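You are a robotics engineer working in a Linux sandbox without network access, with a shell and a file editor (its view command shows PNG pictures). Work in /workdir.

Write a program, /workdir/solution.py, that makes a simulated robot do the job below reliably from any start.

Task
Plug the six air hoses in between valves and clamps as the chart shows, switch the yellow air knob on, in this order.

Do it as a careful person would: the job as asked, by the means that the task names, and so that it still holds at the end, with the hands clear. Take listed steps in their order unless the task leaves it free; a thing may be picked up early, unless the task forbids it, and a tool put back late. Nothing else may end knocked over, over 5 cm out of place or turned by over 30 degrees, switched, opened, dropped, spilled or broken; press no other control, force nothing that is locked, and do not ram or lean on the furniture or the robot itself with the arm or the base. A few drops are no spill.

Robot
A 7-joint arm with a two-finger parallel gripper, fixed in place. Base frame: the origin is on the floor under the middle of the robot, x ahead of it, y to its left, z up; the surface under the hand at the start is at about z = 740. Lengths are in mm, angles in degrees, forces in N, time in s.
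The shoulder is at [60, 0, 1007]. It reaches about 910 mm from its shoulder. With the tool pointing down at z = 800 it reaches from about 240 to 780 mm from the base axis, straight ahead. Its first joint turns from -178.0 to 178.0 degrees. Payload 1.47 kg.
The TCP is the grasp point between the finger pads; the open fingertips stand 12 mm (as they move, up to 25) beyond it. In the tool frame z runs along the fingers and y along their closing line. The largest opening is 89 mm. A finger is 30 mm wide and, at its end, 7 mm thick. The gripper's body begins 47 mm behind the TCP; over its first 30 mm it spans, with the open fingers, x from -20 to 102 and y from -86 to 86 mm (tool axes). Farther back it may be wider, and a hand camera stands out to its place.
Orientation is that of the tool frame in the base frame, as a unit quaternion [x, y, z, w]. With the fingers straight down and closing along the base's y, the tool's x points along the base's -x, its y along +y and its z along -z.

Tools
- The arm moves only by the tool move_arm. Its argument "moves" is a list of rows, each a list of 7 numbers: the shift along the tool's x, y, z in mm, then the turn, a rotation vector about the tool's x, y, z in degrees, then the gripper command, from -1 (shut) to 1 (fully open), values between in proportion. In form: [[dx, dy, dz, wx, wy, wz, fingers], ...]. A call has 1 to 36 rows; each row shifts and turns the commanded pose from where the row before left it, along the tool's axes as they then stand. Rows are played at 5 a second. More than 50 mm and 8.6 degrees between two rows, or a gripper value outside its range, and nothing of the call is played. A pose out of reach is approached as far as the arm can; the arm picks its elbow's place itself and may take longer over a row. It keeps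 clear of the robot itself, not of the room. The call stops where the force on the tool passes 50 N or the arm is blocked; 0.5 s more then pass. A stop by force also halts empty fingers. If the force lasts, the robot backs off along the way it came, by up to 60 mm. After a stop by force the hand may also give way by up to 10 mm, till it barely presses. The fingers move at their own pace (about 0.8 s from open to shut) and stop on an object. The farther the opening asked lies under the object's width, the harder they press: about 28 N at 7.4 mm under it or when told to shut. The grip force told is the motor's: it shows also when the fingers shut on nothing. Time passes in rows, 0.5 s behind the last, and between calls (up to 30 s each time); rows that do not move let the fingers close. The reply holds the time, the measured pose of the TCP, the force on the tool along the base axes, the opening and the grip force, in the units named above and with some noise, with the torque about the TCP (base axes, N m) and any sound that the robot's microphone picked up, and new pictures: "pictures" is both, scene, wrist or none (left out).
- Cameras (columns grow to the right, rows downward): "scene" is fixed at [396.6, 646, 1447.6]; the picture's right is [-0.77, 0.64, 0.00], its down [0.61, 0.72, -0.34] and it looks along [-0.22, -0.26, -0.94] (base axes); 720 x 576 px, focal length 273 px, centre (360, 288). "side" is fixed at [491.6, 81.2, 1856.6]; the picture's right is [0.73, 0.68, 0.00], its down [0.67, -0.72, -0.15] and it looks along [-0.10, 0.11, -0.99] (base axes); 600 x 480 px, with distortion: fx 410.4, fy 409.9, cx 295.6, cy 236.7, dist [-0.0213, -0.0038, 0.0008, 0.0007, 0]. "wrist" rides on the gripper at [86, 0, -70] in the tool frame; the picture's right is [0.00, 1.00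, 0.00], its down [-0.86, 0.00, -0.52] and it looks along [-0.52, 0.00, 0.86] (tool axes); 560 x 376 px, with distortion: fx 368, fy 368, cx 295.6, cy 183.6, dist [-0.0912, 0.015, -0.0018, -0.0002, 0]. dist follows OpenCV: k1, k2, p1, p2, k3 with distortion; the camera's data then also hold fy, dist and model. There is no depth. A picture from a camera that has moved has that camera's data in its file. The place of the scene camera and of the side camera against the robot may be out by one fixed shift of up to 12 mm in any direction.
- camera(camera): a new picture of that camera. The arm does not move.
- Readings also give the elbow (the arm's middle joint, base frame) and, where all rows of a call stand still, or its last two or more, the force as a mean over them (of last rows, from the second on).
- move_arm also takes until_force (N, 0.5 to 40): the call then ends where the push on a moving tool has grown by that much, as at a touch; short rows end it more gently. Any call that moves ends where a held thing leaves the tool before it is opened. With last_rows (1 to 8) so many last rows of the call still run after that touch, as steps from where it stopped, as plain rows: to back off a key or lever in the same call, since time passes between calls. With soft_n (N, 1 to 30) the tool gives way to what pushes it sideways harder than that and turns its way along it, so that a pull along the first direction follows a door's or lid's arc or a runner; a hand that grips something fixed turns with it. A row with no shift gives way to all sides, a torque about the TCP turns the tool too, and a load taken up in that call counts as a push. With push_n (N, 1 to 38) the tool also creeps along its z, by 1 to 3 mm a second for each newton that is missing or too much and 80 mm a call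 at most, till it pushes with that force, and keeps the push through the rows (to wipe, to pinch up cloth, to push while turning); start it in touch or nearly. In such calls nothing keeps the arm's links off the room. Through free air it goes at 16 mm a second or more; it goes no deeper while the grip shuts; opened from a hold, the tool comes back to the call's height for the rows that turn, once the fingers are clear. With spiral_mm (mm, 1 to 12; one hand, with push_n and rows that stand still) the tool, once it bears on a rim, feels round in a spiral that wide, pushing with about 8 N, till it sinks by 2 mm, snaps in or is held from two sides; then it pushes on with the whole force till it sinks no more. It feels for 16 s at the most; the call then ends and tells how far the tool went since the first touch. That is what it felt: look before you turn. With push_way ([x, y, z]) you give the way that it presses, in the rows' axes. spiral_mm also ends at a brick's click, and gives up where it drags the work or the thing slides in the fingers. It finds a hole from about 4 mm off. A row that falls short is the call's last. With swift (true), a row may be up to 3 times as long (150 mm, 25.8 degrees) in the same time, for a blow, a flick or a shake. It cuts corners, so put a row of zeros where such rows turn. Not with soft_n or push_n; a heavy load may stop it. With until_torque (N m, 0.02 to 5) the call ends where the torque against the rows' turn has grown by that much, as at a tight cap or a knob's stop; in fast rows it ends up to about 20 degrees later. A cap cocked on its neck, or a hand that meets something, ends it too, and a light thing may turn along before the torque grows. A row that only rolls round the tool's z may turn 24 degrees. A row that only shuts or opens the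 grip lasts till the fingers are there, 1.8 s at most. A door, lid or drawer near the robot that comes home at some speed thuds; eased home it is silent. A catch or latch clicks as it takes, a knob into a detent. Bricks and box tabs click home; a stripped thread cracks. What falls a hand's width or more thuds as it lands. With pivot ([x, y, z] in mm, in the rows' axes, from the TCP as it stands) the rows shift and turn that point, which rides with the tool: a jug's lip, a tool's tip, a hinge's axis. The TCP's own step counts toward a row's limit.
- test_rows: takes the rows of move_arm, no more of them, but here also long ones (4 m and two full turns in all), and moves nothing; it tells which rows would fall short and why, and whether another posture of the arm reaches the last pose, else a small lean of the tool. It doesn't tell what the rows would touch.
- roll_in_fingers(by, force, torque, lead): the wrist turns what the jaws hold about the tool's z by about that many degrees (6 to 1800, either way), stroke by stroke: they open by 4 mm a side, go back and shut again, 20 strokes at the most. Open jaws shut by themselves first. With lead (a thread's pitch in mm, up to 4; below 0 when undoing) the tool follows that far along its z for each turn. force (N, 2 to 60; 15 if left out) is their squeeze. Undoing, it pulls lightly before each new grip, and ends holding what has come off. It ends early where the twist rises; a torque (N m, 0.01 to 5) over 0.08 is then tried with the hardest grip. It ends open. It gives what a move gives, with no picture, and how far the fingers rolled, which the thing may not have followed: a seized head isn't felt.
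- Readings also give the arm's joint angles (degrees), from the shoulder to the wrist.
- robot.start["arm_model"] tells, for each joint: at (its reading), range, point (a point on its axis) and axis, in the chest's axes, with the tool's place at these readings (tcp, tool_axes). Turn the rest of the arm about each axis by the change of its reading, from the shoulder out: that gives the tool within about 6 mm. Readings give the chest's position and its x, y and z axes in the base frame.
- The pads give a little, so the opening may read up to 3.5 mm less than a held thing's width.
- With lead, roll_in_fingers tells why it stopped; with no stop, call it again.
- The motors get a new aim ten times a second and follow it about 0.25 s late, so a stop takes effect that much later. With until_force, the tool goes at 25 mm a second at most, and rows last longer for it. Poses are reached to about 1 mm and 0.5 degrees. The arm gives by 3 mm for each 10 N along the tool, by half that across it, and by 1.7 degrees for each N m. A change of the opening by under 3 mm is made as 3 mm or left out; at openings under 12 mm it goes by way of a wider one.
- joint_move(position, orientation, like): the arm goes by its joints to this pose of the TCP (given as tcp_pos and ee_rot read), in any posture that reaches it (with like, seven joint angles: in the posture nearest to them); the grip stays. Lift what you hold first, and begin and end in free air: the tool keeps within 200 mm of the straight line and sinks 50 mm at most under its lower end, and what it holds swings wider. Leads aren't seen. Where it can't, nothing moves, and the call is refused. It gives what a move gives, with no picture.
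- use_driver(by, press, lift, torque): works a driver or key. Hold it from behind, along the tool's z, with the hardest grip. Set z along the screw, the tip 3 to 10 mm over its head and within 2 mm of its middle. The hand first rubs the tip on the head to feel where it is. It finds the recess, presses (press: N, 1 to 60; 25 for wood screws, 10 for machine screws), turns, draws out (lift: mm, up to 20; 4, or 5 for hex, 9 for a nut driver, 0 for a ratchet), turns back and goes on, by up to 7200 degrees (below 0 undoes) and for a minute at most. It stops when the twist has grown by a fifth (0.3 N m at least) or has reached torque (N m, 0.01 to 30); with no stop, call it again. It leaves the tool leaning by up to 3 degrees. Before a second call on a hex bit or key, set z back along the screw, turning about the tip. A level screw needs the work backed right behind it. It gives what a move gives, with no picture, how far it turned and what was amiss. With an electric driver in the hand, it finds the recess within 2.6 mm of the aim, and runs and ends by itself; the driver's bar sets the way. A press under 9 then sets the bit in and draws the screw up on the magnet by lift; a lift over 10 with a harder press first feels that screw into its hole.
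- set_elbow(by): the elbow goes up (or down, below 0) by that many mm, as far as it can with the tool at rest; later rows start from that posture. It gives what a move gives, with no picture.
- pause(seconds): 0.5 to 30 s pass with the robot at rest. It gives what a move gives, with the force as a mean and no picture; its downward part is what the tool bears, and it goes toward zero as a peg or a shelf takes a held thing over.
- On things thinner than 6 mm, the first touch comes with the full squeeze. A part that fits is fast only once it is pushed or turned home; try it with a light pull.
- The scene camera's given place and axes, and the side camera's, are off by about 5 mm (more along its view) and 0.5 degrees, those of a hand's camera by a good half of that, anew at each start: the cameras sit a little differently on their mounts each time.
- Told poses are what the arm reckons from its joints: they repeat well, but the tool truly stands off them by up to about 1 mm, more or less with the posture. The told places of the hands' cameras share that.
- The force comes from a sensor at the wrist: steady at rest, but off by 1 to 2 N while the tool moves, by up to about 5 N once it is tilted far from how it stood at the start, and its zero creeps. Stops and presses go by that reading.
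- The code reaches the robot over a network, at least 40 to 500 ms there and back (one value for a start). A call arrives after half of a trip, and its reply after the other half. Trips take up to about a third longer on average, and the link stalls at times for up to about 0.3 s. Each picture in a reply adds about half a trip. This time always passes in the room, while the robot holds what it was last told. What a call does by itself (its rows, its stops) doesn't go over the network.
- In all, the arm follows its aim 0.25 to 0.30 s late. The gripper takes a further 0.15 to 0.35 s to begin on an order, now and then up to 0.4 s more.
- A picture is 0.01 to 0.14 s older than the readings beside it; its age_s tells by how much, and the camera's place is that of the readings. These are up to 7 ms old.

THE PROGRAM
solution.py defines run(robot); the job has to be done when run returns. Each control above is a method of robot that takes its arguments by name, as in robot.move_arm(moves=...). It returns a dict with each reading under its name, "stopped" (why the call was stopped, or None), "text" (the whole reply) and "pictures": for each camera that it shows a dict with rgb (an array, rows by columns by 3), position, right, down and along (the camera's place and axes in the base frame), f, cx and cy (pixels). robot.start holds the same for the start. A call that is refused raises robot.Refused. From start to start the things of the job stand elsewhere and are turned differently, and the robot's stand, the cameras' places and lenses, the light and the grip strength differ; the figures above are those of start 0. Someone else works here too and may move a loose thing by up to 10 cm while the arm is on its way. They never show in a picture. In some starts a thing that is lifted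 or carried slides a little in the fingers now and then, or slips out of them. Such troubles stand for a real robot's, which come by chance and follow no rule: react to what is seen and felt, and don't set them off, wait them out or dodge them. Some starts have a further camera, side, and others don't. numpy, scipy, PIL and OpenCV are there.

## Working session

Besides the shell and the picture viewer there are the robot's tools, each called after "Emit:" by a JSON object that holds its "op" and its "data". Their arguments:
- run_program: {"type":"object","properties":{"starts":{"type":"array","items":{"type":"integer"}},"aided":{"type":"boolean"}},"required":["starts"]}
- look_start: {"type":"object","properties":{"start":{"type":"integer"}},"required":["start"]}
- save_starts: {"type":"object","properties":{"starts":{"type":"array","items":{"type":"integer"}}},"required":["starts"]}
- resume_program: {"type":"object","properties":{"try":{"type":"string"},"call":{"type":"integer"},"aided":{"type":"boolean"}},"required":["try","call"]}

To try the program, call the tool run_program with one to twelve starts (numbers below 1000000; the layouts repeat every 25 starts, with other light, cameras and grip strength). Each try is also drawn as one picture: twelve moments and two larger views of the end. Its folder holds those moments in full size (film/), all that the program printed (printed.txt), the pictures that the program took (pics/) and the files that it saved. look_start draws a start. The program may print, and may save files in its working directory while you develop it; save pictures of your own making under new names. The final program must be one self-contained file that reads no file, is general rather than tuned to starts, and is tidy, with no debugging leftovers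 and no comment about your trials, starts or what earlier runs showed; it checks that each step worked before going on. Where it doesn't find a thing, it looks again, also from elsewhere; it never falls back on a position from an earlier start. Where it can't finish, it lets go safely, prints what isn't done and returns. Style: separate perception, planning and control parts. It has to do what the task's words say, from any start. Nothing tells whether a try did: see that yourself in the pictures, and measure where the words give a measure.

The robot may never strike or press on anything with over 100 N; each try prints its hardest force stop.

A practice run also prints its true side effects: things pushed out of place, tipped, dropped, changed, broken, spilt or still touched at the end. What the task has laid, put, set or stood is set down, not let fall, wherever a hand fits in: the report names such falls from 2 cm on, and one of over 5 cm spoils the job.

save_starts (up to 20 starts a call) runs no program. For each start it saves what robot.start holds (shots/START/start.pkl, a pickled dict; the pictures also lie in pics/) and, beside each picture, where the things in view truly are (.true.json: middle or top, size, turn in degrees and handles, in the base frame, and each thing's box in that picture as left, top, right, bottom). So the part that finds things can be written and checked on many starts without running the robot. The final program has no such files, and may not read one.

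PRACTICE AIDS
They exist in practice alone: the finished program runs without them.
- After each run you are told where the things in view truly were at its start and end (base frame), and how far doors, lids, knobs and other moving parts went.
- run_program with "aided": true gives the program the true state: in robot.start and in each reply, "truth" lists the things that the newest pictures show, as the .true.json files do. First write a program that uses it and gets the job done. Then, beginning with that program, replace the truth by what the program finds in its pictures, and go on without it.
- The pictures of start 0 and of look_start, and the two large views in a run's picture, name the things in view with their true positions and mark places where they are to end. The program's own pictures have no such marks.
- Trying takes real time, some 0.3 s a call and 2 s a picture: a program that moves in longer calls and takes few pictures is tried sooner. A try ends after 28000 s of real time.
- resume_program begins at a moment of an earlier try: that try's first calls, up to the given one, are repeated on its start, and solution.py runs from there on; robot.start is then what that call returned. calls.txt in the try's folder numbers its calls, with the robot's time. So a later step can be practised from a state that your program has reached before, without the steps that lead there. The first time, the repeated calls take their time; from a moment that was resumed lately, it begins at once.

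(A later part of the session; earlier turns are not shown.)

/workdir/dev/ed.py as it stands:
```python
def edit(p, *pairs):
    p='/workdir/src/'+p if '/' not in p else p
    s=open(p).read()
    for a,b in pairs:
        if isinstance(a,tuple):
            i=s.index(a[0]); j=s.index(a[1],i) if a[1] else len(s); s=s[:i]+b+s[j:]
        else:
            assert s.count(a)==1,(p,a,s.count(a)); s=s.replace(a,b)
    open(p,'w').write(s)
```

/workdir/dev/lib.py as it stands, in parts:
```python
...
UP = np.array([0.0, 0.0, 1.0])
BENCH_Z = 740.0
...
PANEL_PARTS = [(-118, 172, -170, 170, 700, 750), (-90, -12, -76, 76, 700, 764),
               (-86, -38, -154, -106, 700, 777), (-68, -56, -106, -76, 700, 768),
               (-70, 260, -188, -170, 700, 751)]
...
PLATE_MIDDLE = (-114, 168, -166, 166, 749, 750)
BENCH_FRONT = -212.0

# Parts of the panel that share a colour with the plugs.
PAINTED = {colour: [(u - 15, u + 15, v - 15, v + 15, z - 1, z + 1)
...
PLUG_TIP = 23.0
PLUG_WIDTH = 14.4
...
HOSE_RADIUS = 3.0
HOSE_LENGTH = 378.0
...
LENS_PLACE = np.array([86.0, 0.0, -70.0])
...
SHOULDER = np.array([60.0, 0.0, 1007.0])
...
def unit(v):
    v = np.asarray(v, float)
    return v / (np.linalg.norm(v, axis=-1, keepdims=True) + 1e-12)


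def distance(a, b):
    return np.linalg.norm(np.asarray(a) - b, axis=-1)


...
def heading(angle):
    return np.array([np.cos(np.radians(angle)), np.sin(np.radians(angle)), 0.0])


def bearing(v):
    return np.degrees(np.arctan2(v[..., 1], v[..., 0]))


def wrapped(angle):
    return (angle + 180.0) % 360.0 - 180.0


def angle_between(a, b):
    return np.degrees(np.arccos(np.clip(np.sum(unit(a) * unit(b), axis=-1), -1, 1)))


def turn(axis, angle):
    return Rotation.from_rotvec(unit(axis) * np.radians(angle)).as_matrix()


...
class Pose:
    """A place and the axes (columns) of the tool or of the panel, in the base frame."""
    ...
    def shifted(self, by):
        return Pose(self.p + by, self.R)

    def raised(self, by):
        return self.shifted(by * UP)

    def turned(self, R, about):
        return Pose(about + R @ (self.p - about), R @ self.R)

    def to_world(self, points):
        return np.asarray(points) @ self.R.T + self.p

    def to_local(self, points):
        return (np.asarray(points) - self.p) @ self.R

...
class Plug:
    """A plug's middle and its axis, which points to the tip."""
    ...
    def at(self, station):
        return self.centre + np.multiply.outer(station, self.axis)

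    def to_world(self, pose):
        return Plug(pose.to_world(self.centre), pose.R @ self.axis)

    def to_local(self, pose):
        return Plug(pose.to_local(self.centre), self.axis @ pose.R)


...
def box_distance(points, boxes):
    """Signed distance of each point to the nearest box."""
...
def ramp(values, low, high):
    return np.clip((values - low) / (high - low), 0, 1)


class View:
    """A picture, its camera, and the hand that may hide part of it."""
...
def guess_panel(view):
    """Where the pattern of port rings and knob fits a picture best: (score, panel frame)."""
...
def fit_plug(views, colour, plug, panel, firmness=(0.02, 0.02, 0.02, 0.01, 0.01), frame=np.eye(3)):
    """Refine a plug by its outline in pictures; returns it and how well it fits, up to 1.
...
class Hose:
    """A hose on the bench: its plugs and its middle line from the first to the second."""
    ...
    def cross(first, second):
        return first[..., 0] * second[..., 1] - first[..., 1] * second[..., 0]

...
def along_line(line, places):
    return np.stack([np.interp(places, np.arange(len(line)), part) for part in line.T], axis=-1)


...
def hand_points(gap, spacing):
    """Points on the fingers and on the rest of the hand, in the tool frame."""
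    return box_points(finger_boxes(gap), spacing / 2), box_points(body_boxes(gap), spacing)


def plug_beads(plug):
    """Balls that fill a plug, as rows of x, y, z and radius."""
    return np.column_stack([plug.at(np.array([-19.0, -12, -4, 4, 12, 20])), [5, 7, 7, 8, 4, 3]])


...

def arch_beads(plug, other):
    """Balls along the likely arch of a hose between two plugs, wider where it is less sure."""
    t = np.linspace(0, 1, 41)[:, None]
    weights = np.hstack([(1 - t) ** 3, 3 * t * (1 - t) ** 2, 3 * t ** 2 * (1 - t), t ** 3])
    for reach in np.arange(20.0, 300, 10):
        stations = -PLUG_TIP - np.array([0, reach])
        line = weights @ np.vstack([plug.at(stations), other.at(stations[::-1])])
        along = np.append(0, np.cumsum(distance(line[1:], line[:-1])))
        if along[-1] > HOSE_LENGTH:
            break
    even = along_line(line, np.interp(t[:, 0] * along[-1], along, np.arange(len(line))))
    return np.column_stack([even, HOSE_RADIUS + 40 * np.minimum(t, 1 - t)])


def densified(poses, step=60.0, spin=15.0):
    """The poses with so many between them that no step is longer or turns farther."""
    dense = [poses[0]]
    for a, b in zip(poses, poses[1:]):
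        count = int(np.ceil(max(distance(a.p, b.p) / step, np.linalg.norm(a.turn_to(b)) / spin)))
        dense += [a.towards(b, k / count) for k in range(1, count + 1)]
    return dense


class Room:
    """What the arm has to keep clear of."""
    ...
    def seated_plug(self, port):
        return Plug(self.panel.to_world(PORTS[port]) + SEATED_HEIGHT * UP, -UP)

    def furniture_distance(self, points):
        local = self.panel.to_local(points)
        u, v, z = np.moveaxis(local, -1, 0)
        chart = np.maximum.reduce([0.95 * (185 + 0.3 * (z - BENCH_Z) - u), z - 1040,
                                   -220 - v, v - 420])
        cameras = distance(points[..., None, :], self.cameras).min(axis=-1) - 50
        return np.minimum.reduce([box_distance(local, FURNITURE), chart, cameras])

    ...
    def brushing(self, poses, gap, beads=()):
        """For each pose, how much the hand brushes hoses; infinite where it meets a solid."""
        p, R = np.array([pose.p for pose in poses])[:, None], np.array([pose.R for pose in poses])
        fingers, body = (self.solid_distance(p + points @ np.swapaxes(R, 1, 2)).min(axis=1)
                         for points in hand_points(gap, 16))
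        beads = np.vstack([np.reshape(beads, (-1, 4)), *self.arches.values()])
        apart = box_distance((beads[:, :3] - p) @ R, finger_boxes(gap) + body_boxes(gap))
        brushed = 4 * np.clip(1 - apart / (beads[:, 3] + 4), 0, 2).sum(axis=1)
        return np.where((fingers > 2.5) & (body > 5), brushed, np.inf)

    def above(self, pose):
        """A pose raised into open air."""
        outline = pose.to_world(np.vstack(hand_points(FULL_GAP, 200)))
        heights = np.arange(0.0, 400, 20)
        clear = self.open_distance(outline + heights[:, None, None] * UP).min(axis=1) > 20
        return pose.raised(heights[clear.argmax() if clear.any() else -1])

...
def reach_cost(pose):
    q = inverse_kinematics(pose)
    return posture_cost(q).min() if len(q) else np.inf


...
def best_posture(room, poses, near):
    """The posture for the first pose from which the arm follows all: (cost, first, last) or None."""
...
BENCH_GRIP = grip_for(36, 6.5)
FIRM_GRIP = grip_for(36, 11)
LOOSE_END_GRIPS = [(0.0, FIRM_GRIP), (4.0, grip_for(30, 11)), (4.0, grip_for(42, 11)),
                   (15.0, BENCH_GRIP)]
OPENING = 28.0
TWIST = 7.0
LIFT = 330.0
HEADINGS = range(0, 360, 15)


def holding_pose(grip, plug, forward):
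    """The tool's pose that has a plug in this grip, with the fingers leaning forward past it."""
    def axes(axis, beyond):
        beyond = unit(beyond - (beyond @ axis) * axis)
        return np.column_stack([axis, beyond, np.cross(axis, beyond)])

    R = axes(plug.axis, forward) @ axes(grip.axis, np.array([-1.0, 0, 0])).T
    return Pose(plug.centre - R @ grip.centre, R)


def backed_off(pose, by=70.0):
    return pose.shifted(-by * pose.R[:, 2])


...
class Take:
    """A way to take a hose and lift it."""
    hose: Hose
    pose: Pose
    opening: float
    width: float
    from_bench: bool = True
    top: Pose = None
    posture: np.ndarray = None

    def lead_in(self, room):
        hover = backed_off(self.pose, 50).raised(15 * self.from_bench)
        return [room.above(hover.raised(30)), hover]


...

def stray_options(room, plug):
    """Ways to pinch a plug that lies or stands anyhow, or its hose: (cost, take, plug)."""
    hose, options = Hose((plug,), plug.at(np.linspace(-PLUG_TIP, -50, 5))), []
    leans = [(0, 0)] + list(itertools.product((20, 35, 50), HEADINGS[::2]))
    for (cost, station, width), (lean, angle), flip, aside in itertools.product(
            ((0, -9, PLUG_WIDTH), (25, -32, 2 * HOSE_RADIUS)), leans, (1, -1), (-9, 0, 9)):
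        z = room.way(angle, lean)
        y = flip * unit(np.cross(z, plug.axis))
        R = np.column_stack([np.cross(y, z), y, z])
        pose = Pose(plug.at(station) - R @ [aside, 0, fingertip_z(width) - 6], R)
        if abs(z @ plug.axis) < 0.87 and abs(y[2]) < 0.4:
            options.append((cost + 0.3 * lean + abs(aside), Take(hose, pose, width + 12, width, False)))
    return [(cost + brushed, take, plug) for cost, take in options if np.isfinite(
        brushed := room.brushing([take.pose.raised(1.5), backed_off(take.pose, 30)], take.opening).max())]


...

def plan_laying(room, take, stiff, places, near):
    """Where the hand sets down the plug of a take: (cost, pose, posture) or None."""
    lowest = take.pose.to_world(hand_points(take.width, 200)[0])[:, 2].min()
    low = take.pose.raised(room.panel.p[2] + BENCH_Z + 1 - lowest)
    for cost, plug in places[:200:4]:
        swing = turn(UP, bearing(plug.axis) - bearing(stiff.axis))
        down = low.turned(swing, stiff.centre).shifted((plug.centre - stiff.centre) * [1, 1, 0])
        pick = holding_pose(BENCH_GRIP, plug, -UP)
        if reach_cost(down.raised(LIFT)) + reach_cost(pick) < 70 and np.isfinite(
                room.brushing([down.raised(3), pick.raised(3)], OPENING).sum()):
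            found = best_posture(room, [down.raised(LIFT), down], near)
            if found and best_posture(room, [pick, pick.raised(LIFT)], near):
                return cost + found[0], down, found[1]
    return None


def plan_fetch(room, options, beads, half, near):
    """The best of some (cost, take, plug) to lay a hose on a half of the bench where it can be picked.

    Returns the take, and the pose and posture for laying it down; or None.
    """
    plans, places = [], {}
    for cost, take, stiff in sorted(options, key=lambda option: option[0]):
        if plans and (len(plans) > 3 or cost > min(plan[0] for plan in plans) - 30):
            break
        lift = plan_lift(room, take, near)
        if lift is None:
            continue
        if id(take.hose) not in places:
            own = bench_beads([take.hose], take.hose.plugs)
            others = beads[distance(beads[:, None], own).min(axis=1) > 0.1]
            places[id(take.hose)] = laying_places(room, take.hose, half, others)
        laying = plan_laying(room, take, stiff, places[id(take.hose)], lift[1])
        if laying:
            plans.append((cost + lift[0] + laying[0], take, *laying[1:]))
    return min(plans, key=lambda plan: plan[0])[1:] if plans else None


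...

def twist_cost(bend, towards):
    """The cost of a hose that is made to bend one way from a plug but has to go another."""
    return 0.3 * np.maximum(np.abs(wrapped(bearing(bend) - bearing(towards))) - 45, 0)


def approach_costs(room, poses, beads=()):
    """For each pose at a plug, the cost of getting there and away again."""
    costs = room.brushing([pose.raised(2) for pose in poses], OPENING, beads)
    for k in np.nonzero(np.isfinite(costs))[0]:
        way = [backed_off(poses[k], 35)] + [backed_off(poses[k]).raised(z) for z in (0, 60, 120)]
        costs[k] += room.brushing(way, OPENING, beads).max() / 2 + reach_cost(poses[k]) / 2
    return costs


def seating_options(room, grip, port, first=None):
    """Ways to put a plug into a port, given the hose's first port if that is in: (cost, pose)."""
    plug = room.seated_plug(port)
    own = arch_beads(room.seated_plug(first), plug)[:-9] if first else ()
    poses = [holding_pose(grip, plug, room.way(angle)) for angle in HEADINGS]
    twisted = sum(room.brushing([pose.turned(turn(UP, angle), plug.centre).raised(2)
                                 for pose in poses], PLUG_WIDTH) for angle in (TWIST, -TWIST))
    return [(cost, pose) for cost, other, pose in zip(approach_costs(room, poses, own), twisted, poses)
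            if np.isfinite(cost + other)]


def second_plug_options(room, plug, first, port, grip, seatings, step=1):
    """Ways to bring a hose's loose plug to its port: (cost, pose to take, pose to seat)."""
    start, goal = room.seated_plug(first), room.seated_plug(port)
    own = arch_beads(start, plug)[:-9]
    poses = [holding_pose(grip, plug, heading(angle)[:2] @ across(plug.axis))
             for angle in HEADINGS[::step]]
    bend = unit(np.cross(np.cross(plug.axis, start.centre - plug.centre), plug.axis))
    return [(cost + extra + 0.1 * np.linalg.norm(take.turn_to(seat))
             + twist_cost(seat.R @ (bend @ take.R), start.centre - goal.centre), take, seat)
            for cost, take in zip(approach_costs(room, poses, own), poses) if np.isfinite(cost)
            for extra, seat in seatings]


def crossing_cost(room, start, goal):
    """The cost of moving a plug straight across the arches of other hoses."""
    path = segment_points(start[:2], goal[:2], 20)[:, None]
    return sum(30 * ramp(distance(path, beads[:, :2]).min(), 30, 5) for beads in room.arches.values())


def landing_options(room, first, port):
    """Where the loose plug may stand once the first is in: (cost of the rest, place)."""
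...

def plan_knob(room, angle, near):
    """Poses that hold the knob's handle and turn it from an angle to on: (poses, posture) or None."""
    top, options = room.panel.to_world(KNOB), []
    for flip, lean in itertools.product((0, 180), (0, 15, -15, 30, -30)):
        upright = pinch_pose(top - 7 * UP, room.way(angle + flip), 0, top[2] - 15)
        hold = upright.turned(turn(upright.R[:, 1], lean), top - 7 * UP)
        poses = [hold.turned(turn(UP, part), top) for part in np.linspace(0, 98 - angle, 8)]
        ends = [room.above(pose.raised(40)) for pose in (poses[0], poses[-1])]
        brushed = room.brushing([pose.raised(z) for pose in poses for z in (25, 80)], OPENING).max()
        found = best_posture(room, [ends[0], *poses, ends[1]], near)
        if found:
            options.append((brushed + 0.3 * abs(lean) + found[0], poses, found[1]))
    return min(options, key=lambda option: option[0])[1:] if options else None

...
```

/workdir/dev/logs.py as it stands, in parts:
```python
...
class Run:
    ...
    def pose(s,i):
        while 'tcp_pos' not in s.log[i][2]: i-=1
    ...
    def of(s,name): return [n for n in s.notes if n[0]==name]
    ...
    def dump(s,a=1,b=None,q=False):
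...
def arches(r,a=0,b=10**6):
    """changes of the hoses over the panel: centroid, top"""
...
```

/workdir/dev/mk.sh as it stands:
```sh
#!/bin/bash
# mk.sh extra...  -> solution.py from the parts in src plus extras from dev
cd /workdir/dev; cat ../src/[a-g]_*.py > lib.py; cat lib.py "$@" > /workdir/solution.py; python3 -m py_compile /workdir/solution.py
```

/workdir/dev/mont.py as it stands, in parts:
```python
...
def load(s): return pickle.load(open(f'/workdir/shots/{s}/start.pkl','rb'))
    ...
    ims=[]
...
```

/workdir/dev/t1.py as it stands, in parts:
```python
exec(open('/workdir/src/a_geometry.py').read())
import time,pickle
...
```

View /workdir/tmp/a.png

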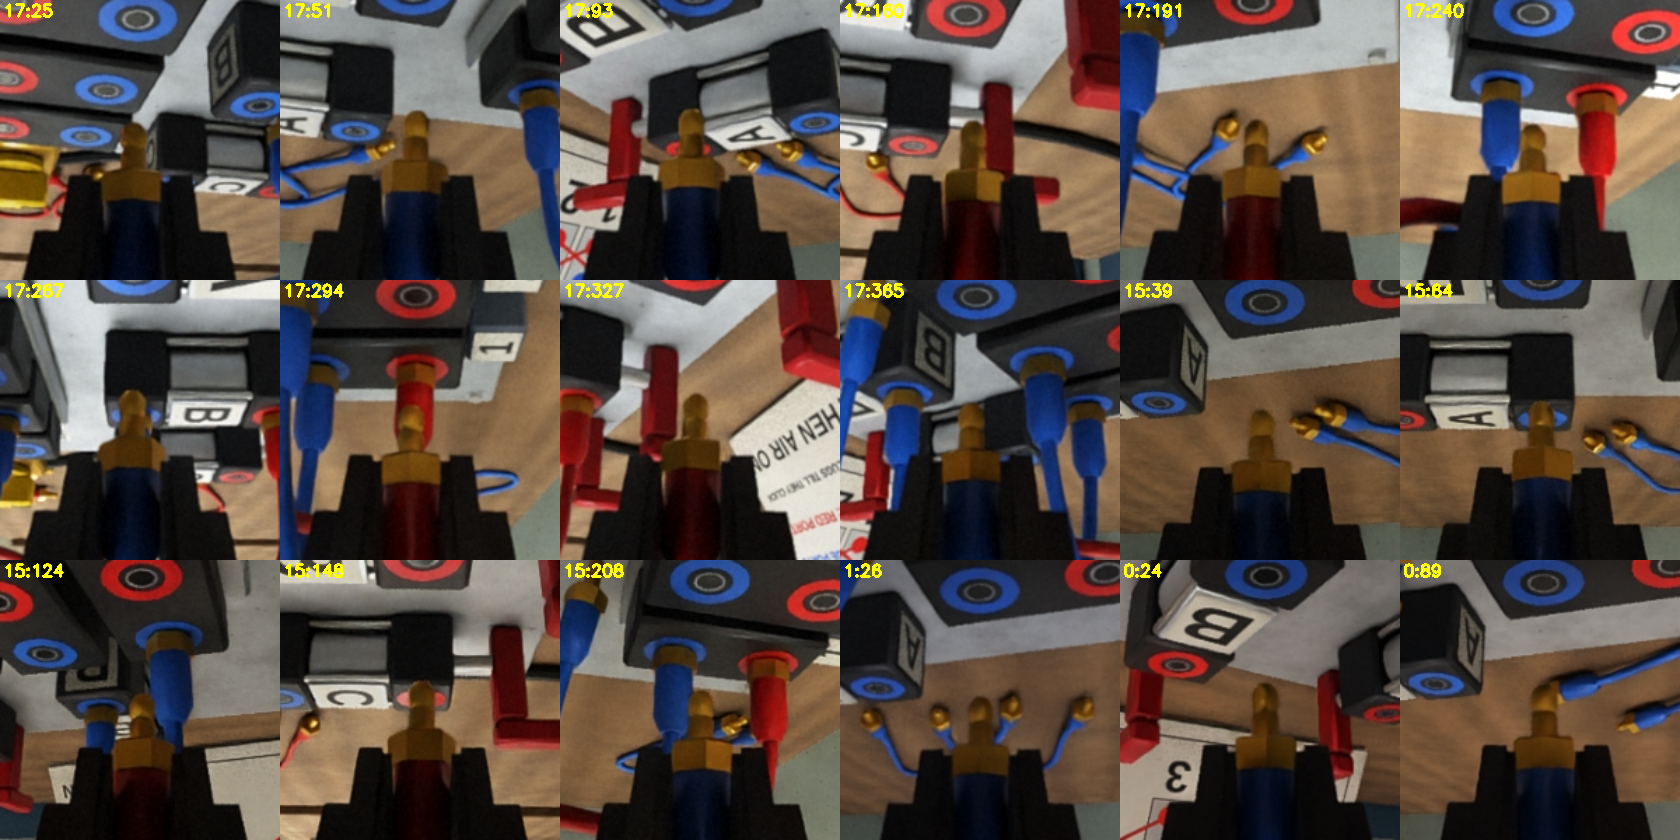

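```bash
cd /workdir/dev; cat > t8.py <<'E'
from logs import *
import sys
def cases():
  for name in ['019_start17','019_start15','019_start1','019_start0']:
    r=Run(name)
    for n in r.of('fit_held_plug'):
        v=r.views[n[1]-1]; g=n[2][2]
        ts=[t for t in r.log[v.call][2]['truth'] if 'plug' in t['name'] and distance(t['centre'],v.hand.p)<50]
        if ts: yield name,r,v,n[2][1],g,ts[0]
if __name__=='__main__':
  for name,r,v,col,g,t in cases():
    sight = unit(g.centre - LENS_PLACE)
    frame = v.hand.R @ np.column_stack([sight, np.cross([0, 1, 0], sight), [0, 1, 0]])
    out=''
    for firm in [(2,0.05,2,0.03,2),(0.03,0.03,0.03,0.03,0.03)]:
        plug, fit = fit_plug([v], col, g.to_world(v.hand), r.P, firm, frame); s=plug.to_local(v.hand)
        out+=' | %s %.1f %.1f'%(s.centre,np.degrees(np.arctan2(s.axis[0],s.axis[2]))-angle_between(v.hand.R[:,2],-UP),np.degrees(np.arcsin(s.axis[1])))
    print(name[9:],v.call,'tilt',t['tilt'],'yaw-psi %.0f'%wrapped(t['yaw']-bearing(v.hand.R[:,2])),v.hand.to_local(np.array(t['centre'])),out)
E
python3 t8.py; python3 -c "
from logs import *
r=Run('019_start0'); r.dump(16,38); r=Run('019_start17'); r.dump(47,58)"
```

```text
17 25 tilt 2 yaw-psi 0 [-1.1  0.6 31.4]  | [-2.7  0.3 31.8] 0.5 0.0 | [-4.5  0.3 34.1] 0.9 0.1
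17 51 tilt 6 yaw-psi 158 [ 2.5  0.7 32.2]  | [ 2.3 -0.  29.7] 2.2 0.7 | [ 0.4 -0.  32.3] 2.8 1.0
17 93 tilt 3 yaw-psi -160 [ 2.6 -1.  31.6]  | [ 1.8 -0.8 30.9] 3.1 -0.8 | [ 0.  -1.  33.1] 2.6 -1.1
17 160 tilt 5 yaw-psi -9 [-1.8  0.7 31. ]  | [-2.9 -0.1 31.3] 2.2 0.6 | [-5.2 -0.1 34.3] 2.8 0.7
17 191 tilt 2 yaw-psi -168 [-1.1  1.  32.2]  | [-2.7 -0.3 32.1] -1.7 2.0 | [-5.2 -0.1 35.3] -0.5 2.7
17 240 tilt 1 yaw-psi 0 [-1.6 -0.1 31.3]  | [-3.4 -0.3 31.1] -0.7 0.3 | [-4.9 -0.3 33.1] -0.1 0.4
17 267 tilt 2 yaw-psi -155 [ 2.5  0.3 30.9]  | [ 1.7 -0.2 30.8] 2.4 0.9 | [ 0.8 -0.1 32.1] 2.9 1.1
17 294 tilt 2 yaw-psi -179 [-1.6 -0.3 29.7]  | [-3.5 -0.4 31.2] -1.4 -1.1 | [-6.  -0.6 34.4] -1.3 -1.6
17 327 tilt 2 yaw-psi -169 [ 1.3 -0.3 31.6]  | [ 0.9 -0.7 30.7] -4.1 2.0 | [-1.8 -0.6 34.4] -1.3 2.7
17 365 tilt 2 yaw-psi 1 [-1.2 -0.4 31.2]  | [-3.2 -1.1 31.5] 0.2 -0.1 | [-4.8 -1.1 33.7] 0.8 -0.3
15 39 tilt 3 yaw-psi 1 [-0.3  0.3 30.3]  | [-2.1 -0.9 31.1] 1.3 0.5 | [-2.7 -0.9 31.8] 1.4 0.6
15 64 tilt 1 yaw-psi -6 [ 2.4 -0.  31.8]  | [ 1.7 -0.7 30.4] -4.6 -0.4 | [ 1.2 -0.8 31. ] -4.5 -0.6
15 208 tilt 2 yaw-psi -7 [-1.2 -0.4 32.6]  | [-2.7 -1.  31.8] 1.0 0.2 | [-4.3 -1.  33.8] 1.6 0.2
1 26 tilt 2 yaw-psi 0 [-0.8  0.  30.6]  | [-2.9  0.1 31.7] -1.3 0.6 | [-4.7  0.2 34. ] -0.8 0.7
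0 24 tilt 8 yaw-psi -1 [-0.2  0.5 30.4]  | [-1.9  0.2 31.6] 2.9 -0.4 | [-1.   0.2 30.6] 3.7 -0.6
0 89 tilt 6 yaw-psi 3 [-0.4 -0.5 30.8]  | [-1.8  0.3 31.6] 3.0 0.5 | [-1.   0.3 30.8] 4.4 0.6
16 camera
17 move 2  t 34.5 [-86.3 327.2 782. ] psi -65 tilt 54 cam -65 F [ 0.2 -0.4  0. ] gap 27.9   
18 move 9 3 t 37.4 [-86.9 325.8 767.1] psi -65 tilt 54 cam -65 F [-0.  -0.8  0.4] gap 27.9  stopped in row 9: the force on the tool changed by as much a 
19 move 1  t 38.5 [-86.9 326.1 768.2] psi -65 tilt 54 cam -65 F [ 0.2 -0.8  0. ] gap 27.9   
20 move 1  t 39.9 [-87.  326.  768.1] psi -64 tilt 54 cam -65 F [ 0.1 -0.6 -0.1] gap 14.4   
21 move 16  t 44.1 [ -90.9  359.5 1098.5] psi -65 tilt 54 cam -65 F [-0.  -0.4 -0.3] gap 14.4   
22 join 0  t 46.8 [  14.5  -21.1 1183.6] psi 30 tilt 36 cam -150 F [ 0.1 -0.3  0.1] gap 14.4   
23 move 19  t 51.4 [ 16.9  -9.9 872.9] psi 29 tilt 36 cam -150 F [ 0.4 -0.4  0. ] gap 14.4   
24 camera b[ 41.  81. 774.]9 b[ 32.  -1. 849.]8
25 move 3  t 53.3 [ 16.8  -9.8 842.6] psi 31 tilt 37 cam -150 F [ 0.6 -0.7  0.2] gap 14.4   
26 move 8 9 t 55.9 [ 16.5  -9.5 835.9] psi 31 tilt 37 cam -150 F [ 0.4 -0.4  0.7] gap 14.4  stopped in row 8: the force on the tool changed by as much a 
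27 move 1  t 56.9 [ 16.2  -9.5 842.9] psi 31 tilt 36 cam -150 F [ 0.5 -0.4  0.1] gap 14.4   
28 move 1  t 57.9 [ 19.3  -9.  842.8] psi 30 tilt 36 cam -150 F [ 0.6 -0.3  0.1] gap 14.4   
29 move 8 9 t 60.3 [ 20.4  -8.  832. ] psi 31 tilt 37 cam -150 F [1.1 0.3 8.6] gap 14.4   
30 move 1  t 61.4 [ 20.9  -7.5 832.2] psi 31 tilt 36 cam -150 F [ 0.8  1.1 10.4] gap 14.4   
31 move 1  t 62.5 [ 21.4  -7.6 831.2] psi 31 tilt 37 cam -150 F [-0.6  1.4 14.5] gap 14.4   
32 move 9  t 65.1 [ 22.1  -6.8 830.3] psi 30 tilt 36 cam -150 F [ 2.5  1.  14.1] gap 14.4   
33 move 1  t 66.2 [ 22.7  -6.9 830.1] psi 31 tilt 36 cam -150 F [-0.7  1.  19.4] gap 14.4   
34 move 9  t 68.8 [ 23.2  -6.  829.6] psi 31 tilt 36 cam -150 F [ 3.1  1.5 17.5] gap 14.4   
35 move 1  t 69.8 [ 23.7  -5.9 829.4] psi 31 tilt 36 cam -150 F [ 0.6  1.1 20.7] gap 14.4   
36 move 9  t 72.6 [ 25.8  -4.8 828.2] psi 31 tilt 37 cam -150 F [ 5.9  1.4 19.1] gap 14.4   
37 move 1  t 73.7 [ 26.5  -4.8 828. ] psi 31 tilt 36 cam -150 F [ 1.2  2.3 25.4] gap 14.4   
47 move 3  t 95.7 [ 57.1 -51.8 849.4] psi 93 tilt 34 cam -63 F [0.1 0.  0.3] gap 27.9   
48 move 8 4 t 98.2 [ 53.7 -29.1 827.8] psi 89 tilt 28 cam -67 F [-0.1 -0.3  0.2] gap 27.9   
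49 move 1  t 99.9 [ 53.7 -29.1 827.8] psi 89 tilt 28 cam -67 F [-0.2 -0.2  0.1] gap 14.3   
50 move 7  t 102.2 [ 37.  -15.5 879.2] psi 105 tilt 36 cam -75 F [ 0.3 -0.2 -0.1] gap 14.3   
51 camera b[ 32.   1. 852.]6 b[-32.  48. 801.]1
52 move 3  t 104.2 [ 36.4 -13.8 842.5] psi 103 tilt 36 cam -75 F [ 0.2 -0.2 -0.1] gap 14.3   
53 move 7 9 t 106.4 [ 36.5 -14.6 833.9] psi 103 tilt 37 cam -75 F [-0.1 -0.1  7.8] gap 14.3   
54 move 1  t 107.5 [ 35.3 -14.  836.3] psi 103 tilt 36 cam -75 F [ 0.  -0.4 -0.1] gap 14.3   
55 move 1  t 108.6 [ 35.5 -11.2 843.7] psi 103 tilt 36 cam -75 F [-0.1 -0.2 -0.4] gap 14.3   
56 move 8 9 t 111.3 [ 36.2 -13.2 834. ] psi 104 tilt 37 cam -75 F [-0.9 -1.6  1.4] gap 14.3  stopped in row 8: the force on the tool changed by as much a 
57 move 1  t 112.4 [ 36.8 -11.8 840.9] psi 104 tilt 37 cam -75 F [ 0.  -0.6 -0.4] gap 14.3   
```

```bash
cd /workdir/dev; python3 -c "
from logs import *
for name in ['019_start17','019_start15','019_start1','019_start0']:
    r=Run(name)
    for n in r.of('enter_port'):
        seat=n[2][1]; out=[]
        for i in range(n[1],n[4]):
            if r.log[i][1].get('until_force'):
                p=r.pose(i); ts=[t for t in r.log[i][2]['truth'] if 'plug' in t['name'] and distance(t['centre'],p.p)<45]
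                out.append('%.1f/%s F%.0f%s'%(p.p[2]-seat.p[2],ts and int(min(ts,key=lambda t:distance(t['centre'],p.p))['centre'][2]),r.log[i][2]['contact_force'][2],'s'*bool(r.log[i][2]['stopped'])))
        sn=[i for i in range(n[4],min(n[4]+14,len(r.log))) if 'snap' in str(r.log[i][2].get('heard'))]
        print(name[9:],n[1],out,'snap at %.1f'%(r.pose(sn[0]).p[2]-seat.p[2]) if sn else '')
"
```

```text
17 26 ['7.7/806 F4'] snap at 2.1
17 52 ['10.7/807 F8', '10.8/807 F1s', '14.3/811 F1s', '14.2/810 F1s', '14.3/811 F0s', '11.0/808 F2s', '14.1/811 F0s'] 
17 94 ['9.8/806 F7'] snap at 0.8
17 161 ['9.8/806 F6'] snap at 0.1
17 192 ['7.9/805 F5'] snap at 2.0
17 241 ['8.4/806 F5'] snap at 1.6
17 268 ['7.0/804 F2'] snap at 0.9
17 295 ['12.6/811 F0s', '8.6/807 F4'] snap at 0.5
17 328 ['12.5/809 F-1s', '13.3/810 F-1s', '9.8/807 F5'] snap at 0.2
17 366 ['7.8/806 F4'] snap at 1.9
15 40 ['7.8/806 F3'] snap at 0.6
15 65 ['9.5/806 F7'] snap at 1.2
15 125 ['7.5/[] F3'] snap at 0.7
15 149 ['10.0/[] F5'] snap at -0.2
15 209 ['9.7/808 F8'] snap at 0.7
1 27 ['9.9/808 F9'] snap at 2.3
0 25 ['13.7/811 F1s', '9.8/807 F9'] 
0 90 ['7.8/806 F4'] snap at 0.8
```

```bash
cd /workdir/dev; cp -r ../src ../tmp/src_v19; cat > p1.py <<'E'
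from ed import edit
edit('d_postures.py',
(('def arch_beads', 'def densified'), '''def arch_beads(plug, other):
    """Balls along the likely arch of a hose between two plugs, wider where it is less sure."""
    t = np.linspace(0, 1, 41)[:, None]
    weights = np.hstack([(1 - t) ** 3, 3 * t * (1 - t) ** 2, 3 * t ** 2 * (1 - t), t ** 3])
    stations = -PLUG_TIP - np.outer(np.arange(20.0, 300, 8), [0, 1])
    lines = weights @ np.hstack([plug.at(stations), other.at(stations[:, ::-1])])
    lengths = np.cumsum(np.linalg.norm(np.diff(lines, axis=1, prepend=lines[:, :1]), axis=2), 1)
    best = np.abs(lengths[:, -1] - HOSE_LENGTH).argmin()
    even = np.interp(t[:, 0] * lengths[best, -1], lengths[best], np.arange(len(t)))
    return np.column_stack([along_line(lines[best], even), HOSE_RADIUS + 40 * np.minimum(t, 1 - t)])


'''),
('''        brushed = 4 * np.clip(1 - apart / (beads[:, 3] + 4), 0, 2).sum(axis=1)
        return np.where((fingers > 2.5) & (body > 5), brushed, np.inf)
''','''        closeness = np.clip(1 - apart / (2 * beads[:, 3] + 4), 0, 1.5).max(axis=1, initial=0)
        return np.where((fingers > 2.5) & (body > 5), 200 * closeness ** 2, np.inf)

    def pressing(self, plug, other):
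        """How far the hose between two plugs would have to press down those that are in."""
        beads = np.vstack([arch_beads(plug, other), plug_beads(other)])[:, None]
        under = np.vstack([np.empty((0, 4)), *self.arches.values()])
        over = ramp(distance(beads[..., :2], under[:, :2]), 22 + under[:, 3], 8)
        return (over * (under[:, 2] + 2 * HOSE_RADIUS - beads[..., 2])).max(initial=0)
'''))
edit('e_plans.py',
(('def holding_pose', 'def backed_off'), '''def holding_pose(grip, plug, forward):
    """The tool's pose that has a plug in this grip, with the fingers leaning forward past it."""
    def axes(axis, beyond):
        beyond = unit(beyond - (beyond @ axis) * axis)
        return np.column_stack([axis, beyond, np.cross(axis, beyond)])

    R = axes(plug.axis, forward) @ axes(grip.axis, UP).T
    return Pose(plug.centre - R @ grip.centre, R)


'''),
('''    from_bench: bool = True
''','''    from_bench: bool = True
    port: tuple = None
'''),
(('def plan_laying', 'def plan_fetch'), '''def plan_laying(room, take, stiff, places, near):
    """Where the hand sets down the plug of a take: (cost, pose, posture) or None."""
    grip = stiff.to_local(take.pose)
    for cost, plug in places[:200:4]:
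        down, pick = (holding_pose(hold, plug, -UP) for hold in (grip, BENCH_GRIP))
        if take.from_bench:
            down = take.pose.turned(turn(UP, bearing(plug.axis) - bearing(stiff.axis)), stiff.centre)
            down = down.shifted(plug.centre - stiff.centre)
        lowest = down.to_world(hand_points(take.width, 200)[0])[:, 2].min()
        down = down.raised(room.panel.p[2] + BENCH_Z + 1 - lowest)
        if reach_cost(down.raised(LIFT)) + reach_cost(pick) < 70 and np.isfinite(
                room.brushing([down.raised(3), pick.raised(3)], OPENING).sum()):
            found = best_posture(room, [down.raised(LIFT), down], near)
            if found and best_posture(room, [pick, pick.raised(LIFT)], near):
                return cost + found[0], down, found[1]
    return None


'''),
(('def twist_cost', 'def plan_knob'), '''def approach_costs(room, poses, beads=()):
    """For each pose at a plug, the cost of getting there and away again."""
    costs = room.brushing([pose.raised(2) for pose in poses], OPENING, beads)
    for k in np.nonzero(np.isfinite(costs))[0]:
        way = [backed_off(poses[k], 35)] + [backed_off(poses[k]).raised(z) for z in (0, 50, 100, 150)]
        costs[k] = max(costs[k], *room.brushing(way, OPENING, beads)) + reach_cost(poses[k]) / 2
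    return costs


def seating_options(room, grip, port, first=None):
    """Ways to put a plug into a port, given the hose's first port if that is in: (cost, pose)."""
    plug = room.seated_plug(port)
    own = arch_beads(room.seated_plug(first), plug)[:-OWN_LEG] if first else ()
    poses = [holding_pose(grip, plug, room.way(angle)) for angle in HEADINGS]
    twisted = sum(room.brushing([pose.turned(turn(UP, angle), plug.centre).raised(2)
                                 for pose in poses], PLUG_WIDTH) for angle in (TWIST, -TWIST))
    costs = approach_costs(room, poses, own)
    return [(cost, pose) for cost, other, pose in zip(costs, twisted, poses)
            if np.isfinite(cost + other)]


def unplugging_options(room, port):
    """Ways to take a hose by its plug in a port: (cost, take, plug)."""
    plug = room.seated_plug(port)
    return [(cost, Take(stub_hose(plug), pose, OPENING, PLUG_WIDTH, False, port), plug)
            for cost, pose in seating_options(room, FIRM_GRIP, port)]


def carrying_ways(room, plug, first, port):
    """The best ways round a hose's first port for its second plug: (cost, angle swept, places)."""
    anchor = room.seated_plug(first)
    ends = np.array([plug.centre, room.seated_plug(port).centre]) - anchor.centre
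    start, shares, ways = bearing(ends[0]), np.linspace(0, 1, 13), []
    short = wrapped(bearing(ends[1]) - start)
    sweeps = [sweep for sweep in (short, short - 360 * np.sign(short)) if abs(sweep) < 230]
    for sweep, out, up in itertools.product(sweeps, (0, 35, 70, -35), (55, 110, 170, 230)):
        radii = np.linspace(*np.hypot(*ends.T[:2]), len(shares)) + out * np.sin(np.pi * shares)
        if not out or 55 < radii[len(radii) // 2] <= radii.max() < 225:
            heights = np.sqrt(np.clip(SLACK_SPAN ** 2 - radii ** 2, 55 ** 2, up ** 2))
            places = [anchor.centre + radius * heading(start + share * sweep) + height * UP
                      for share, radius, height in zip(shares, radii, heights)]
            pressed = max(room.pressing(anchor, Plug(place, -UP)) for place in places)
            ways.append((0.7 * pressed + 0.1 * (abs(out) + up) + 0.2 * abs(sweep), sweep, places))
    return sorted(ways, key=lambda way: way[0])[:8]


@dataclass
class Transfer:
    """A way to bring a hose's loose plug to its port."""
    cost: float
    grip: Plug
    take: Pose
    seat: Pose
    places: list
    yaws: tuple
    posture: np.ndarray = None

    def carry(self):
        return [holding_pose(self.grip, Plug(place, -UP), heading(yaw))
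                for place, yaw in zip(self.places, np.linspace(*self.yaws, len(self.places)))]


def transfer_options(room, plug, first, grip, seatings, ways):
    """Transfers in one grip; twisting the hose or turning the hand far costs extra."""
    own = arch_beads(room.seated_plug(first), plug)[:-OWN_LEG]
    leaning = turn(np.cross(-UP, plug.axis), angle_between(-UP, plug.axis))
    takes = [holding_pose(grip, plug, leaning @ heading(yaw)) for yaw in HEADINGS]
    options = []
    for cost, take, yaw in zip(approach_costs(room, takes, own), takes, HEADINGS):
        for (extra, seat), (detour, sweep, places) in itertools.product(seatings, ways):
            twist = wrapped(bearing(seat.R[:, 2]) - yaw - sweep)
            total = cost + extra + detour + 0.2 * max(abs(twist) - 45, 0) + 0.1 * abs(sweep + twist)
            options.append(Transfer(total, grip, take, seat, places, (yaw, yaw + sweep + twist)))
    return [option for option in options if np.isfinite(option.cost)]


def plan_transfer(room, plug, first, port, near, limit):
    """The best transfer for a loose plug, or None if each costs more than the limit."""
    ways, options, best = carrying_ways(room, plug, first, port), [], None
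    for extra, grip in LOOSE_END_GRIPS:
        seatings = [(cost + extra, seat) for cost, seat in seating_options(room, grip, port, first)]
        options += transfer_options(room, plug, first, grip, seatings, ways)
    for option in sorted(options, key=lambda option: option.cost)[:500]:
        if option.cost > limit - 10:
            break
        path = [option.take, *option.carry(), option.seat]
        option.cost += room.brushing(densified(path, 40)[1:-1], PLUG_WIDTH).max()
        hover, out = backed_off(option.take), backed_off(option.seat)
        found = option.cost < limit - 10 and best_posture(
            room, [room.above(hover), hover, *path, out, room.above(out)], near)
        if found and option.cost + found[0] / 3 < limit:
            best, option.posture = option, found[1]
            limit = option.cost = option.cost + found[0] / 3
    return best


@dataclass
class Placing:
    """A way to put in a hose's first plug, and how its other plug comes to stand."""
    cost: float
    ports: tuple
    seat: Pose
    landing: Plug
    posture: np.ndarray = None

    def path(self, room):
        out = backed_off(self.seat)
        return [self.seat.raised(HANGING_HEIGHT), self.seat, out, room.above(out)]


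def placing_cost(room, port, seat, angle):
    """The cost of lowering a hose with its free plug hanging this way, and how that plug lands."""
    held = room.seated_plug(port)
    spots = np.array([held.centre + reach * heading(angle + off)
                      for reach in (70, 50, 88) for off in (0, -22, 22)])
    u, v, _ = room.panel.to_local(spots).T
    tall = [box for box in PANEL_PARTS if box[5] > 760]
    space = np.minimum.reduce([box_distance(np.column_stack([u, v, 0 * u + 765]), tall),
                               u - BENCH_FRONT - 15, CHART_FOOT - u])
    on_plate = box_distance(np.array([u[0], v[0], 745]), PANEL_PARTS[:1]) < 0
    landing = Plug(room.place(u[0], v[0], (750 if on_plate else BENCH_Z) + PLUG_TIP), -UP)
    brushed = room.brushing([seat.raised(z) for z in range(40, 241, 40)], PLUG_WIDTH).max()
    return 200 * ramp(space, 30, 0).mean() + brushed + 0.5 * room.pressing(held, landing), landing


def plan_placings(room, ports, near):
    """The best placing for each side (1 or -1) on which the hose may lie when it is picked."""
    orders = (ports, ports[::-1])
    firsts = {order: seating_options(room, BENCH_GRIP, order[0]) for order in orders}
    seconds = {order: seating_options(room, FIRM_GRIP, *order[::-1]) for order in orders}
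    best = {}
    for side in (1, -1):
        options, limit = [], np.inf
        for order in orders:
            for cost, seat in firsts[order]:
                hanging = bearing(seat.R[:, 2]) - side * HANGING_ANGLE
                extra, landing = placing_cost(room, order[0], seat, hanging)
                options.append(Placing(cost + extra, order, seat, landing))
        for option in sorted(options, key=lambda option: option.cost)[:14]:
            if option.cost < limit - 20 and (found := best_posture(room, option.path(room), near)):
                ways = carrying_ways(room, option.landing, *option.ports)[:3]
                rest = transfer_options(room, option.landing, option.ports[0], FIRM_GRIP,
                                        seconds[option.ports], ways)
                option.cost += min((transfer.cost for transfer in rest), default=np.inf)
                if option.cost < limit:
                    best[side], option.posture, limit = option, found[1], option.cost
    return best


'''),
('''def stray_options(room, plug):
    """Ways to pinch a plug that lies or stands anyhow, or its hose: (cost, take, plug)."""
    hose, options = Hose((plug,), plug.at(np.linspace(-PLUG_TIP, -50, 5))), []
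''','''def stub_hose(plug):
    """A hose of which only one plug is known."""
    return Hose((plug,), plug.at(np.linspace(-PLUG_TIP, -50, 5)))


def stray_options(room, plug):
    """Ways to pinch a plug that lies or stands anyhow, or its hose: (cost, take, plug)."""
    hose, options = stub_hose(plug), []
'''),
('''HEADINGS = range(0, 360, 15)
''','''HEADINGS = range(0, 360, 15)
OWN_LEG = 12
SLACK_SPAN = 250.0
HANGING_HEIGHT = 360.0
HANGING_ANGLE = 63.0
'''))
edit('a_geometry.py',('BENCH_FRONT = -212.0\n','BENCH_FRONT = -212.0\nCHART_FOOT = 185.0\n'))
edit('d_postures.py',('0.95 * (185 + 0.3','0.95 * (CHART_FOOT + 0.3'))
E
python3 p1.py; ./mk.sh; cat > t6.py <<'E'
import sys,time
from lib import *
from mont import load
ORDER=[('1','B','blue'),('2','A','blue'),('1','B','red'),('2','A','red'),('3','C','blue'),('3','C','red')]
def psi(room,p): return wrapped(bearing(p.R[:,2]@room.panel.R))
for s in map(int,sys.argv[1:]):
    st=load(s); vs={k:View(p) for k,p in st['pictures'].items()}
    P=max((guess_panel(v) for v in vs.values()),key=lambda g:g[0])[1]
    room=Room(P,[v.eye.p for k,v in vs.items() if k!='wrist']); q=np.array(st['joint angles'])
    print('== start',s,'robot at',P.to_local(SHOULDER).round())
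    for valve,clamp,colour in ORDER:
            ports=((valve,colour),(clamp,colour)); t=time.time()
            best=plan_placings(room,ports,q); print(valve,clamp,colour,'%.1fs'%(time.time()-t))
            for side,pl in best.items():
                room.seated.add(pl.ports[0]); room.loose_end=pl.landing.centre; t=time.time()
                r=plan_transfer(room,pl.landing,*pl.ports,q,400)
                print('  %2d %s cost %.0f psi %.0f land %s'%(side,pl.ports[0][0],pl.cost,psi(room,pl.seat),P.to_local(pl.landing.centre)[:2].round()),end=' ')
                if r: print('| cost %.0f slant %.0f psi %.0f>%.0f spin %.0f via %s'%(r.cost,np.degrees(np.arcsin(r.grip.axis[0])),psi(room,r.take),psi(room,r.seat),r.yaws[1]-r.yaws[0],P.to_local(r.places[6]).round()),'%.1fs'%(time.time()-t))
                else: print('NO SECOND')
                room.seated.remove(pl.ports[0]); room.loose_end=None
            room.seated.update(ports); room.arches[ports]=arch_beads(*map(room.seated_plug,ports))
    k=plan_knob(room,0,q); print('knob',k and ((k[0][0].R.T@P.R)[[0,2]].round(2).tolist(),k[1].round()))
E
python3 t6.py 0 17
```

```text
== start 0 robot at [-518.  105. 1007.]
1 B blue 3.3s
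   1 B cost 124 psi 0 land [ 65. -62.] NO SECOND
  -1 B cost 99 psi 0 land [65. 62.] | cost 33 slant 42 psi -90>-60 spin 30 via [ 16.  73. 853.] 1.0s
2 A blue 2.7s
   1 2 cost 238 psi 15 land [ 15. -52.] NO SECOND
  -1 A cost 156 psi -15 land [ 80. 164.] | cost 112 slant 42 psi -75>0 spin 75 via [-48. 171. 853.] 10.7s
1 B red 2.5s
   1 1 cost 214 psi -90 land [-132.   16.] | cost 112 slant 42 psi 0>75 spin 75 via [-58. -76. 854.] 5.3s
  -1 1 cost 119 psi 30 land [-74. 118.] | cost 149 slant 36 psi -75>-90 spin -15 via [ 55. 148. 854.] 7.6s
2 A red 3.1s
   1 A cost 744 psi -60 land [65. 53.] NO SECOND
  -1 2 cost 174 psi 90 land [-132.   32.] | cost 100 slant 36 psi -30>-90 spin -60 via [-77. 138. 854.] 13.0s
3 C blue 3.2s
   1 C cost 104 psi -15 land [  48. -180.] | cost 71 slant 42 psi 45>30 spin -15 via [ -38. -151.  853.] 1.7s
  -1 C cost 400 psi -15 land [ 80. -60.] NO SECOND
3 C red 3.5s
   1 3 cost 309 psi 15 land [ -23. -100.] | cost 251 slant 42 psi 45>60 spin 15 via [  35. -119. 1015.] 2.8s
  -1 3 cost 316 psi 90 land [-132.  -16.] | cost 279 slant 42 psi 30>60 spin 30 via [-121. -165.  854.] 8.8s
knob ([[-0.87, 0.0, -0.5], [0.5, -0.0, -0.87]], array([ 117.,   31., -117.,  125.,   58.,   60.,  110.]))
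== start 17 robot at [-408.  164. 1007.]
1 B blue 3.1s
   1 B cost 127 psi 0 land [ 65. -62.] | cost 66 slant 42 psi 90>30 spin -60 via [-25. -49. 853.] 1.2s
  -1 1 cost 98 psi 30 land [-36. 118.] | cost 59 slant 42 psi -150>105 spin -105 via [ 34.  84. 854.] 1.5s
2 A blue 2.2s
   1 A cost 96 psi -120 land [-37. 116.] | cost 82 slant 36 psi 15>30 spin 15 via [-85.  48. 853.] 18.3s
  -1 A cost 139 psi -105 land [85. 65.] | cost 164 slant 36 psi 105>75 spin -30 via [ 54. -21. 908.] 14.7s
1 B red 3.0s
   1 1 cost 224 psi -90 land [-132.   16.] | cost 102 slant 42 psi 15>75 spin 60 via [-58. -76. 854.] 2.7s
  -1 1 cost 119 psi 30 land [-74. 118.] | cost 91 slant 42 psi -120>75 spin -165 via [ 55. 148. 909.] 1.6s
2 A red 3.5s
   1 A cost 653 psi -90 land [41. 80.] NO SECOND
  -1 2 cost 189 psi 90 land [-132.   32.] | cost 146 slant 42 psi 15>-75 spin -90 via [-77. 138. 909.] 31.9s
3 C blue 3.0s
   1 C cost 99 psi -15 land [  48. -180.] | cost 65 slant 42 psi 60>30 spin -30 via [ -38. -151.  853.] 1.5s
  -1 C cost 364 psi 0 land [ 65. -50.] NO SECOND
3 C red 3.5s
   1 3 cost 285 psi 15 land [ -23. -100.] | cost 122 slant 42 psi 45>75 spin 30 via [  35. -119. 1015.] 2.6s
  -1 3 cost 303 psi 90 land [-132.  -16.] | cost 103 slant 42 psi 30>75 spin 45 via [-121. -165.  854.] 1.3s
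knob ([[-0.87, 0.0, -0.5], [0.5, -0.0, -0.87]], array([-46., -20.,  -4., 134.,  28.,  49., 115.]))
```

```bash
cd /workdir/dev; cat > t9.py <<'E'
import sys,time
from lib import *
from mont import load
np.set_printoptions(suppress=True, precision=0, linewidth=220)
ORDER=[('1','B','blue'),('2','A','blue'),('1','B','red'),('2','A','red'),('3','C','blue'),('3','C','red')]
def psi(room,p): return wrapped(bearing(p.R[:,2]@room.panel.R))
def setup(s,k=0):
    st=load(s); vs={k:View(p) for k,p in st['pictures'].items()}
    P=max((guess_panel(v) for v in vs.values()),key=lambda g:g[0])[1]
    room=Room(P,[v.eye.p for k,v in vs.items() if k!='wrist']); q=np.array(st['joint angles'])
    for valve,clamp,colour in ORDER[:k]:
        ports=((valve,colour),(clamp,colour)); room.seated.update(ports); room.arches[ports]=arch_beads(*map(room.seated_plug,ports))
    return room,q
if __name__=='__main__':
  s=int(sys.argv[1])
  for k in range(6):
    room,q=setup(s,k); valve,clamp,colour=ORDER[k]
    for port in ((valve,colour),(clamp,colour)):
        o=sorted(seating_options(room,BENCH_GRIP,port),key=lambda o:psi(room,o[1]))
        print(port,' '.join('%.0f:%.0f+%.0f'%(psi(room,p),c-reach_cost(p)/2,reach_cost(p)/2) for c,p in o))
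        for side in (1,-1): print('     ',side,' '.join('%.0f:%.0f'%(psi(room,p),x) for c,p in o if (x:=c+placing_cost(room,port,p,bearing(p.R[:,2])-side*63)[0])<220))
E
python3 t9.py 0
```

```text
('1', 'blue') -180:0+0 -165:0+0 -150:0+0 -135:0+0 -120:0+0 -105:0+0 -90:0+0 -75:0+0 -60:0+0 -45:0+0 -30:0+1 -15:0+1 0:0+1 15:0+0 30:0+2 45:0+0 60:0+0 75:0+0 90:0+0 105:0+0 120:0+0 135:0+0 150:0+0 165:0+0
      1 -180:44 -165:72 -150:113 -135:139 -120:161 -105:187 -90:191 -75:190 -60:199 -45:199 -30:191 -15:181 0:168 15:170 30:140 45:106 60:83 75:76 90:86 105:103 120:99 135:71 150:43 165:25
      -1 -180:199 -165:198 -150:178 -135:179 -120:173 -105:154 -90:127 -75:93 -60:79 -45:77 -30:95 -15:103 0:93 15:60 30:33 45:32 60:56 75:83 90:125 105:159 120:172 135:182 150:192 165:195
('B', 'blue') -105:0+0 -90:0+0 -75:0+0 -60:0+0 -45:0+0 -30:0+0 -15:0+0 0:0+0 15:0+0 30:0+0 45:0+0 60:0+0 75:0+0 90:0+0 105:0+0
      1 -105:197 -90:190 -75:160 -60:131 -45:94 -30:70 -15:52 0:48 15:64 30:100 45:138 60:163 75:153 90:112 105:78
      -1 -105:78 -90:112 -75:153 -60:163 -45:138 -30:100 -15:64 0:48 15:52 30:70 45:94 60:131 75:160 90:190 105:197
('2', 'blue') -180:450+0 -165:450+0 -150:450+0 -90:443+0 -30:212+0 -15:55+1 0:0+1 15:0+0 30:0+0 45:0+0 60:0+0 75:0+0 90:0+0 105:4+0 120:97+0 135:260+0 150:450+0 165:450+1
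      1 0:162 15:155 30:155 45:179 90:216 105:202
      -1 0:188 15:219 45:214
('A', 'blue') -150:0+10 -135:0+4 -120:0+0 -105:0+0 -90:0+0 -75:0+0 -60:0+0 -45:0+0 -30:0+0 -15:5+0 0:119+0 15:372+0 30:450+0 45:450+0 60:450+0 75:450+0 90:450+0 105:450+0
      1 -150:14 -135:6 -120:37 -105:78 -90:112 -75:182 -60:202 -45:165 -30:112 -15:64
      -1 -150:86 -135:52 -120:52 -105:78 -90:112 -75:153 -60:163 -45:138 -30:94 -15:60 0:192
('1', 'red') -90:0+0 -75:0+0 -60:0+0 -45:0+1 -30:0+2 -15:0+1 0:0+1 15:0+2 30:0+1 45:0+0 60:34+0 75:165+0 90:380+0
      1 -90:121 -75:127 -60:156 -45:186 -30:195 -15:200
      -1 -30:159 -15:83 0:51 15:27 30:25 45:27 60:90
('B', 'red') -90:49+0 30:450+0 45:358+0 60:145+0 75:0+0 90:0+3
      1 -90:168 75:138 90:105
      -1 -90:159 75:80 90:150
('2', 'red') -90:436+0 -30:202+1 -15:43+1 0:0+1 15:0+2 30:0+0 45:0+0 60:0+0 75:0+0 90:0+0
      1 0:192 15:175 30:177 45:180
      -1 15:214 30:186 45:168 60:143 75:113 90:97
('A', 'red') -105:0+4 -90:0+0 -75:0+0 -60:126+0 -45:353+0 -30:450+0 -15:450+0 0:450+0 90:450+0
      1 -90:168 -75:86 -60:217
      -1 -105:68 -90:102 -75:137
('3', 'blue') -90:450+0 -30:450+0 -15:314+1 0:132+0 15:15+1 30:0+0 45:0+0 60:0+0 75:0+0 90:0+0 105:0+0 120:0+0 135:0+0 150:10+2 165:136+3
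      1 15:118 30:95 45:77 60:79 75:93 90:177
      -1 90:191 105:187 120:161 135:156 150:194
('C', 'blue') -90:450+0 -15:0+0 0:0+0 15:0+0 30:0+0 45:0+0 60:0+0 75:0+0 90:0+1 105:0+10
      1 -15:5 0:15 15:48 30:94 45:138 60:163 75:153 90:113 105:88
      -1 -15:64 0:48 15:52 30:70 45:94 60:128 75:134 90:161 105:159
('3', 'red') -90:450+0 -30:170+1 -15:35+1 0:0+1 15:0+2 30:0+0 45:0+0 60:0+0 75:0+0 90:8+0
      1 -15:202 0:156 15:195 75:201
      -1 45:187 60:156 75:154 90:189
('C', 'red') -90:450+0 0:450+0 15:450+0 30:450+0 45:368+0 60:143+0 75:0+5
      1 75:142
      -1 75:84
```

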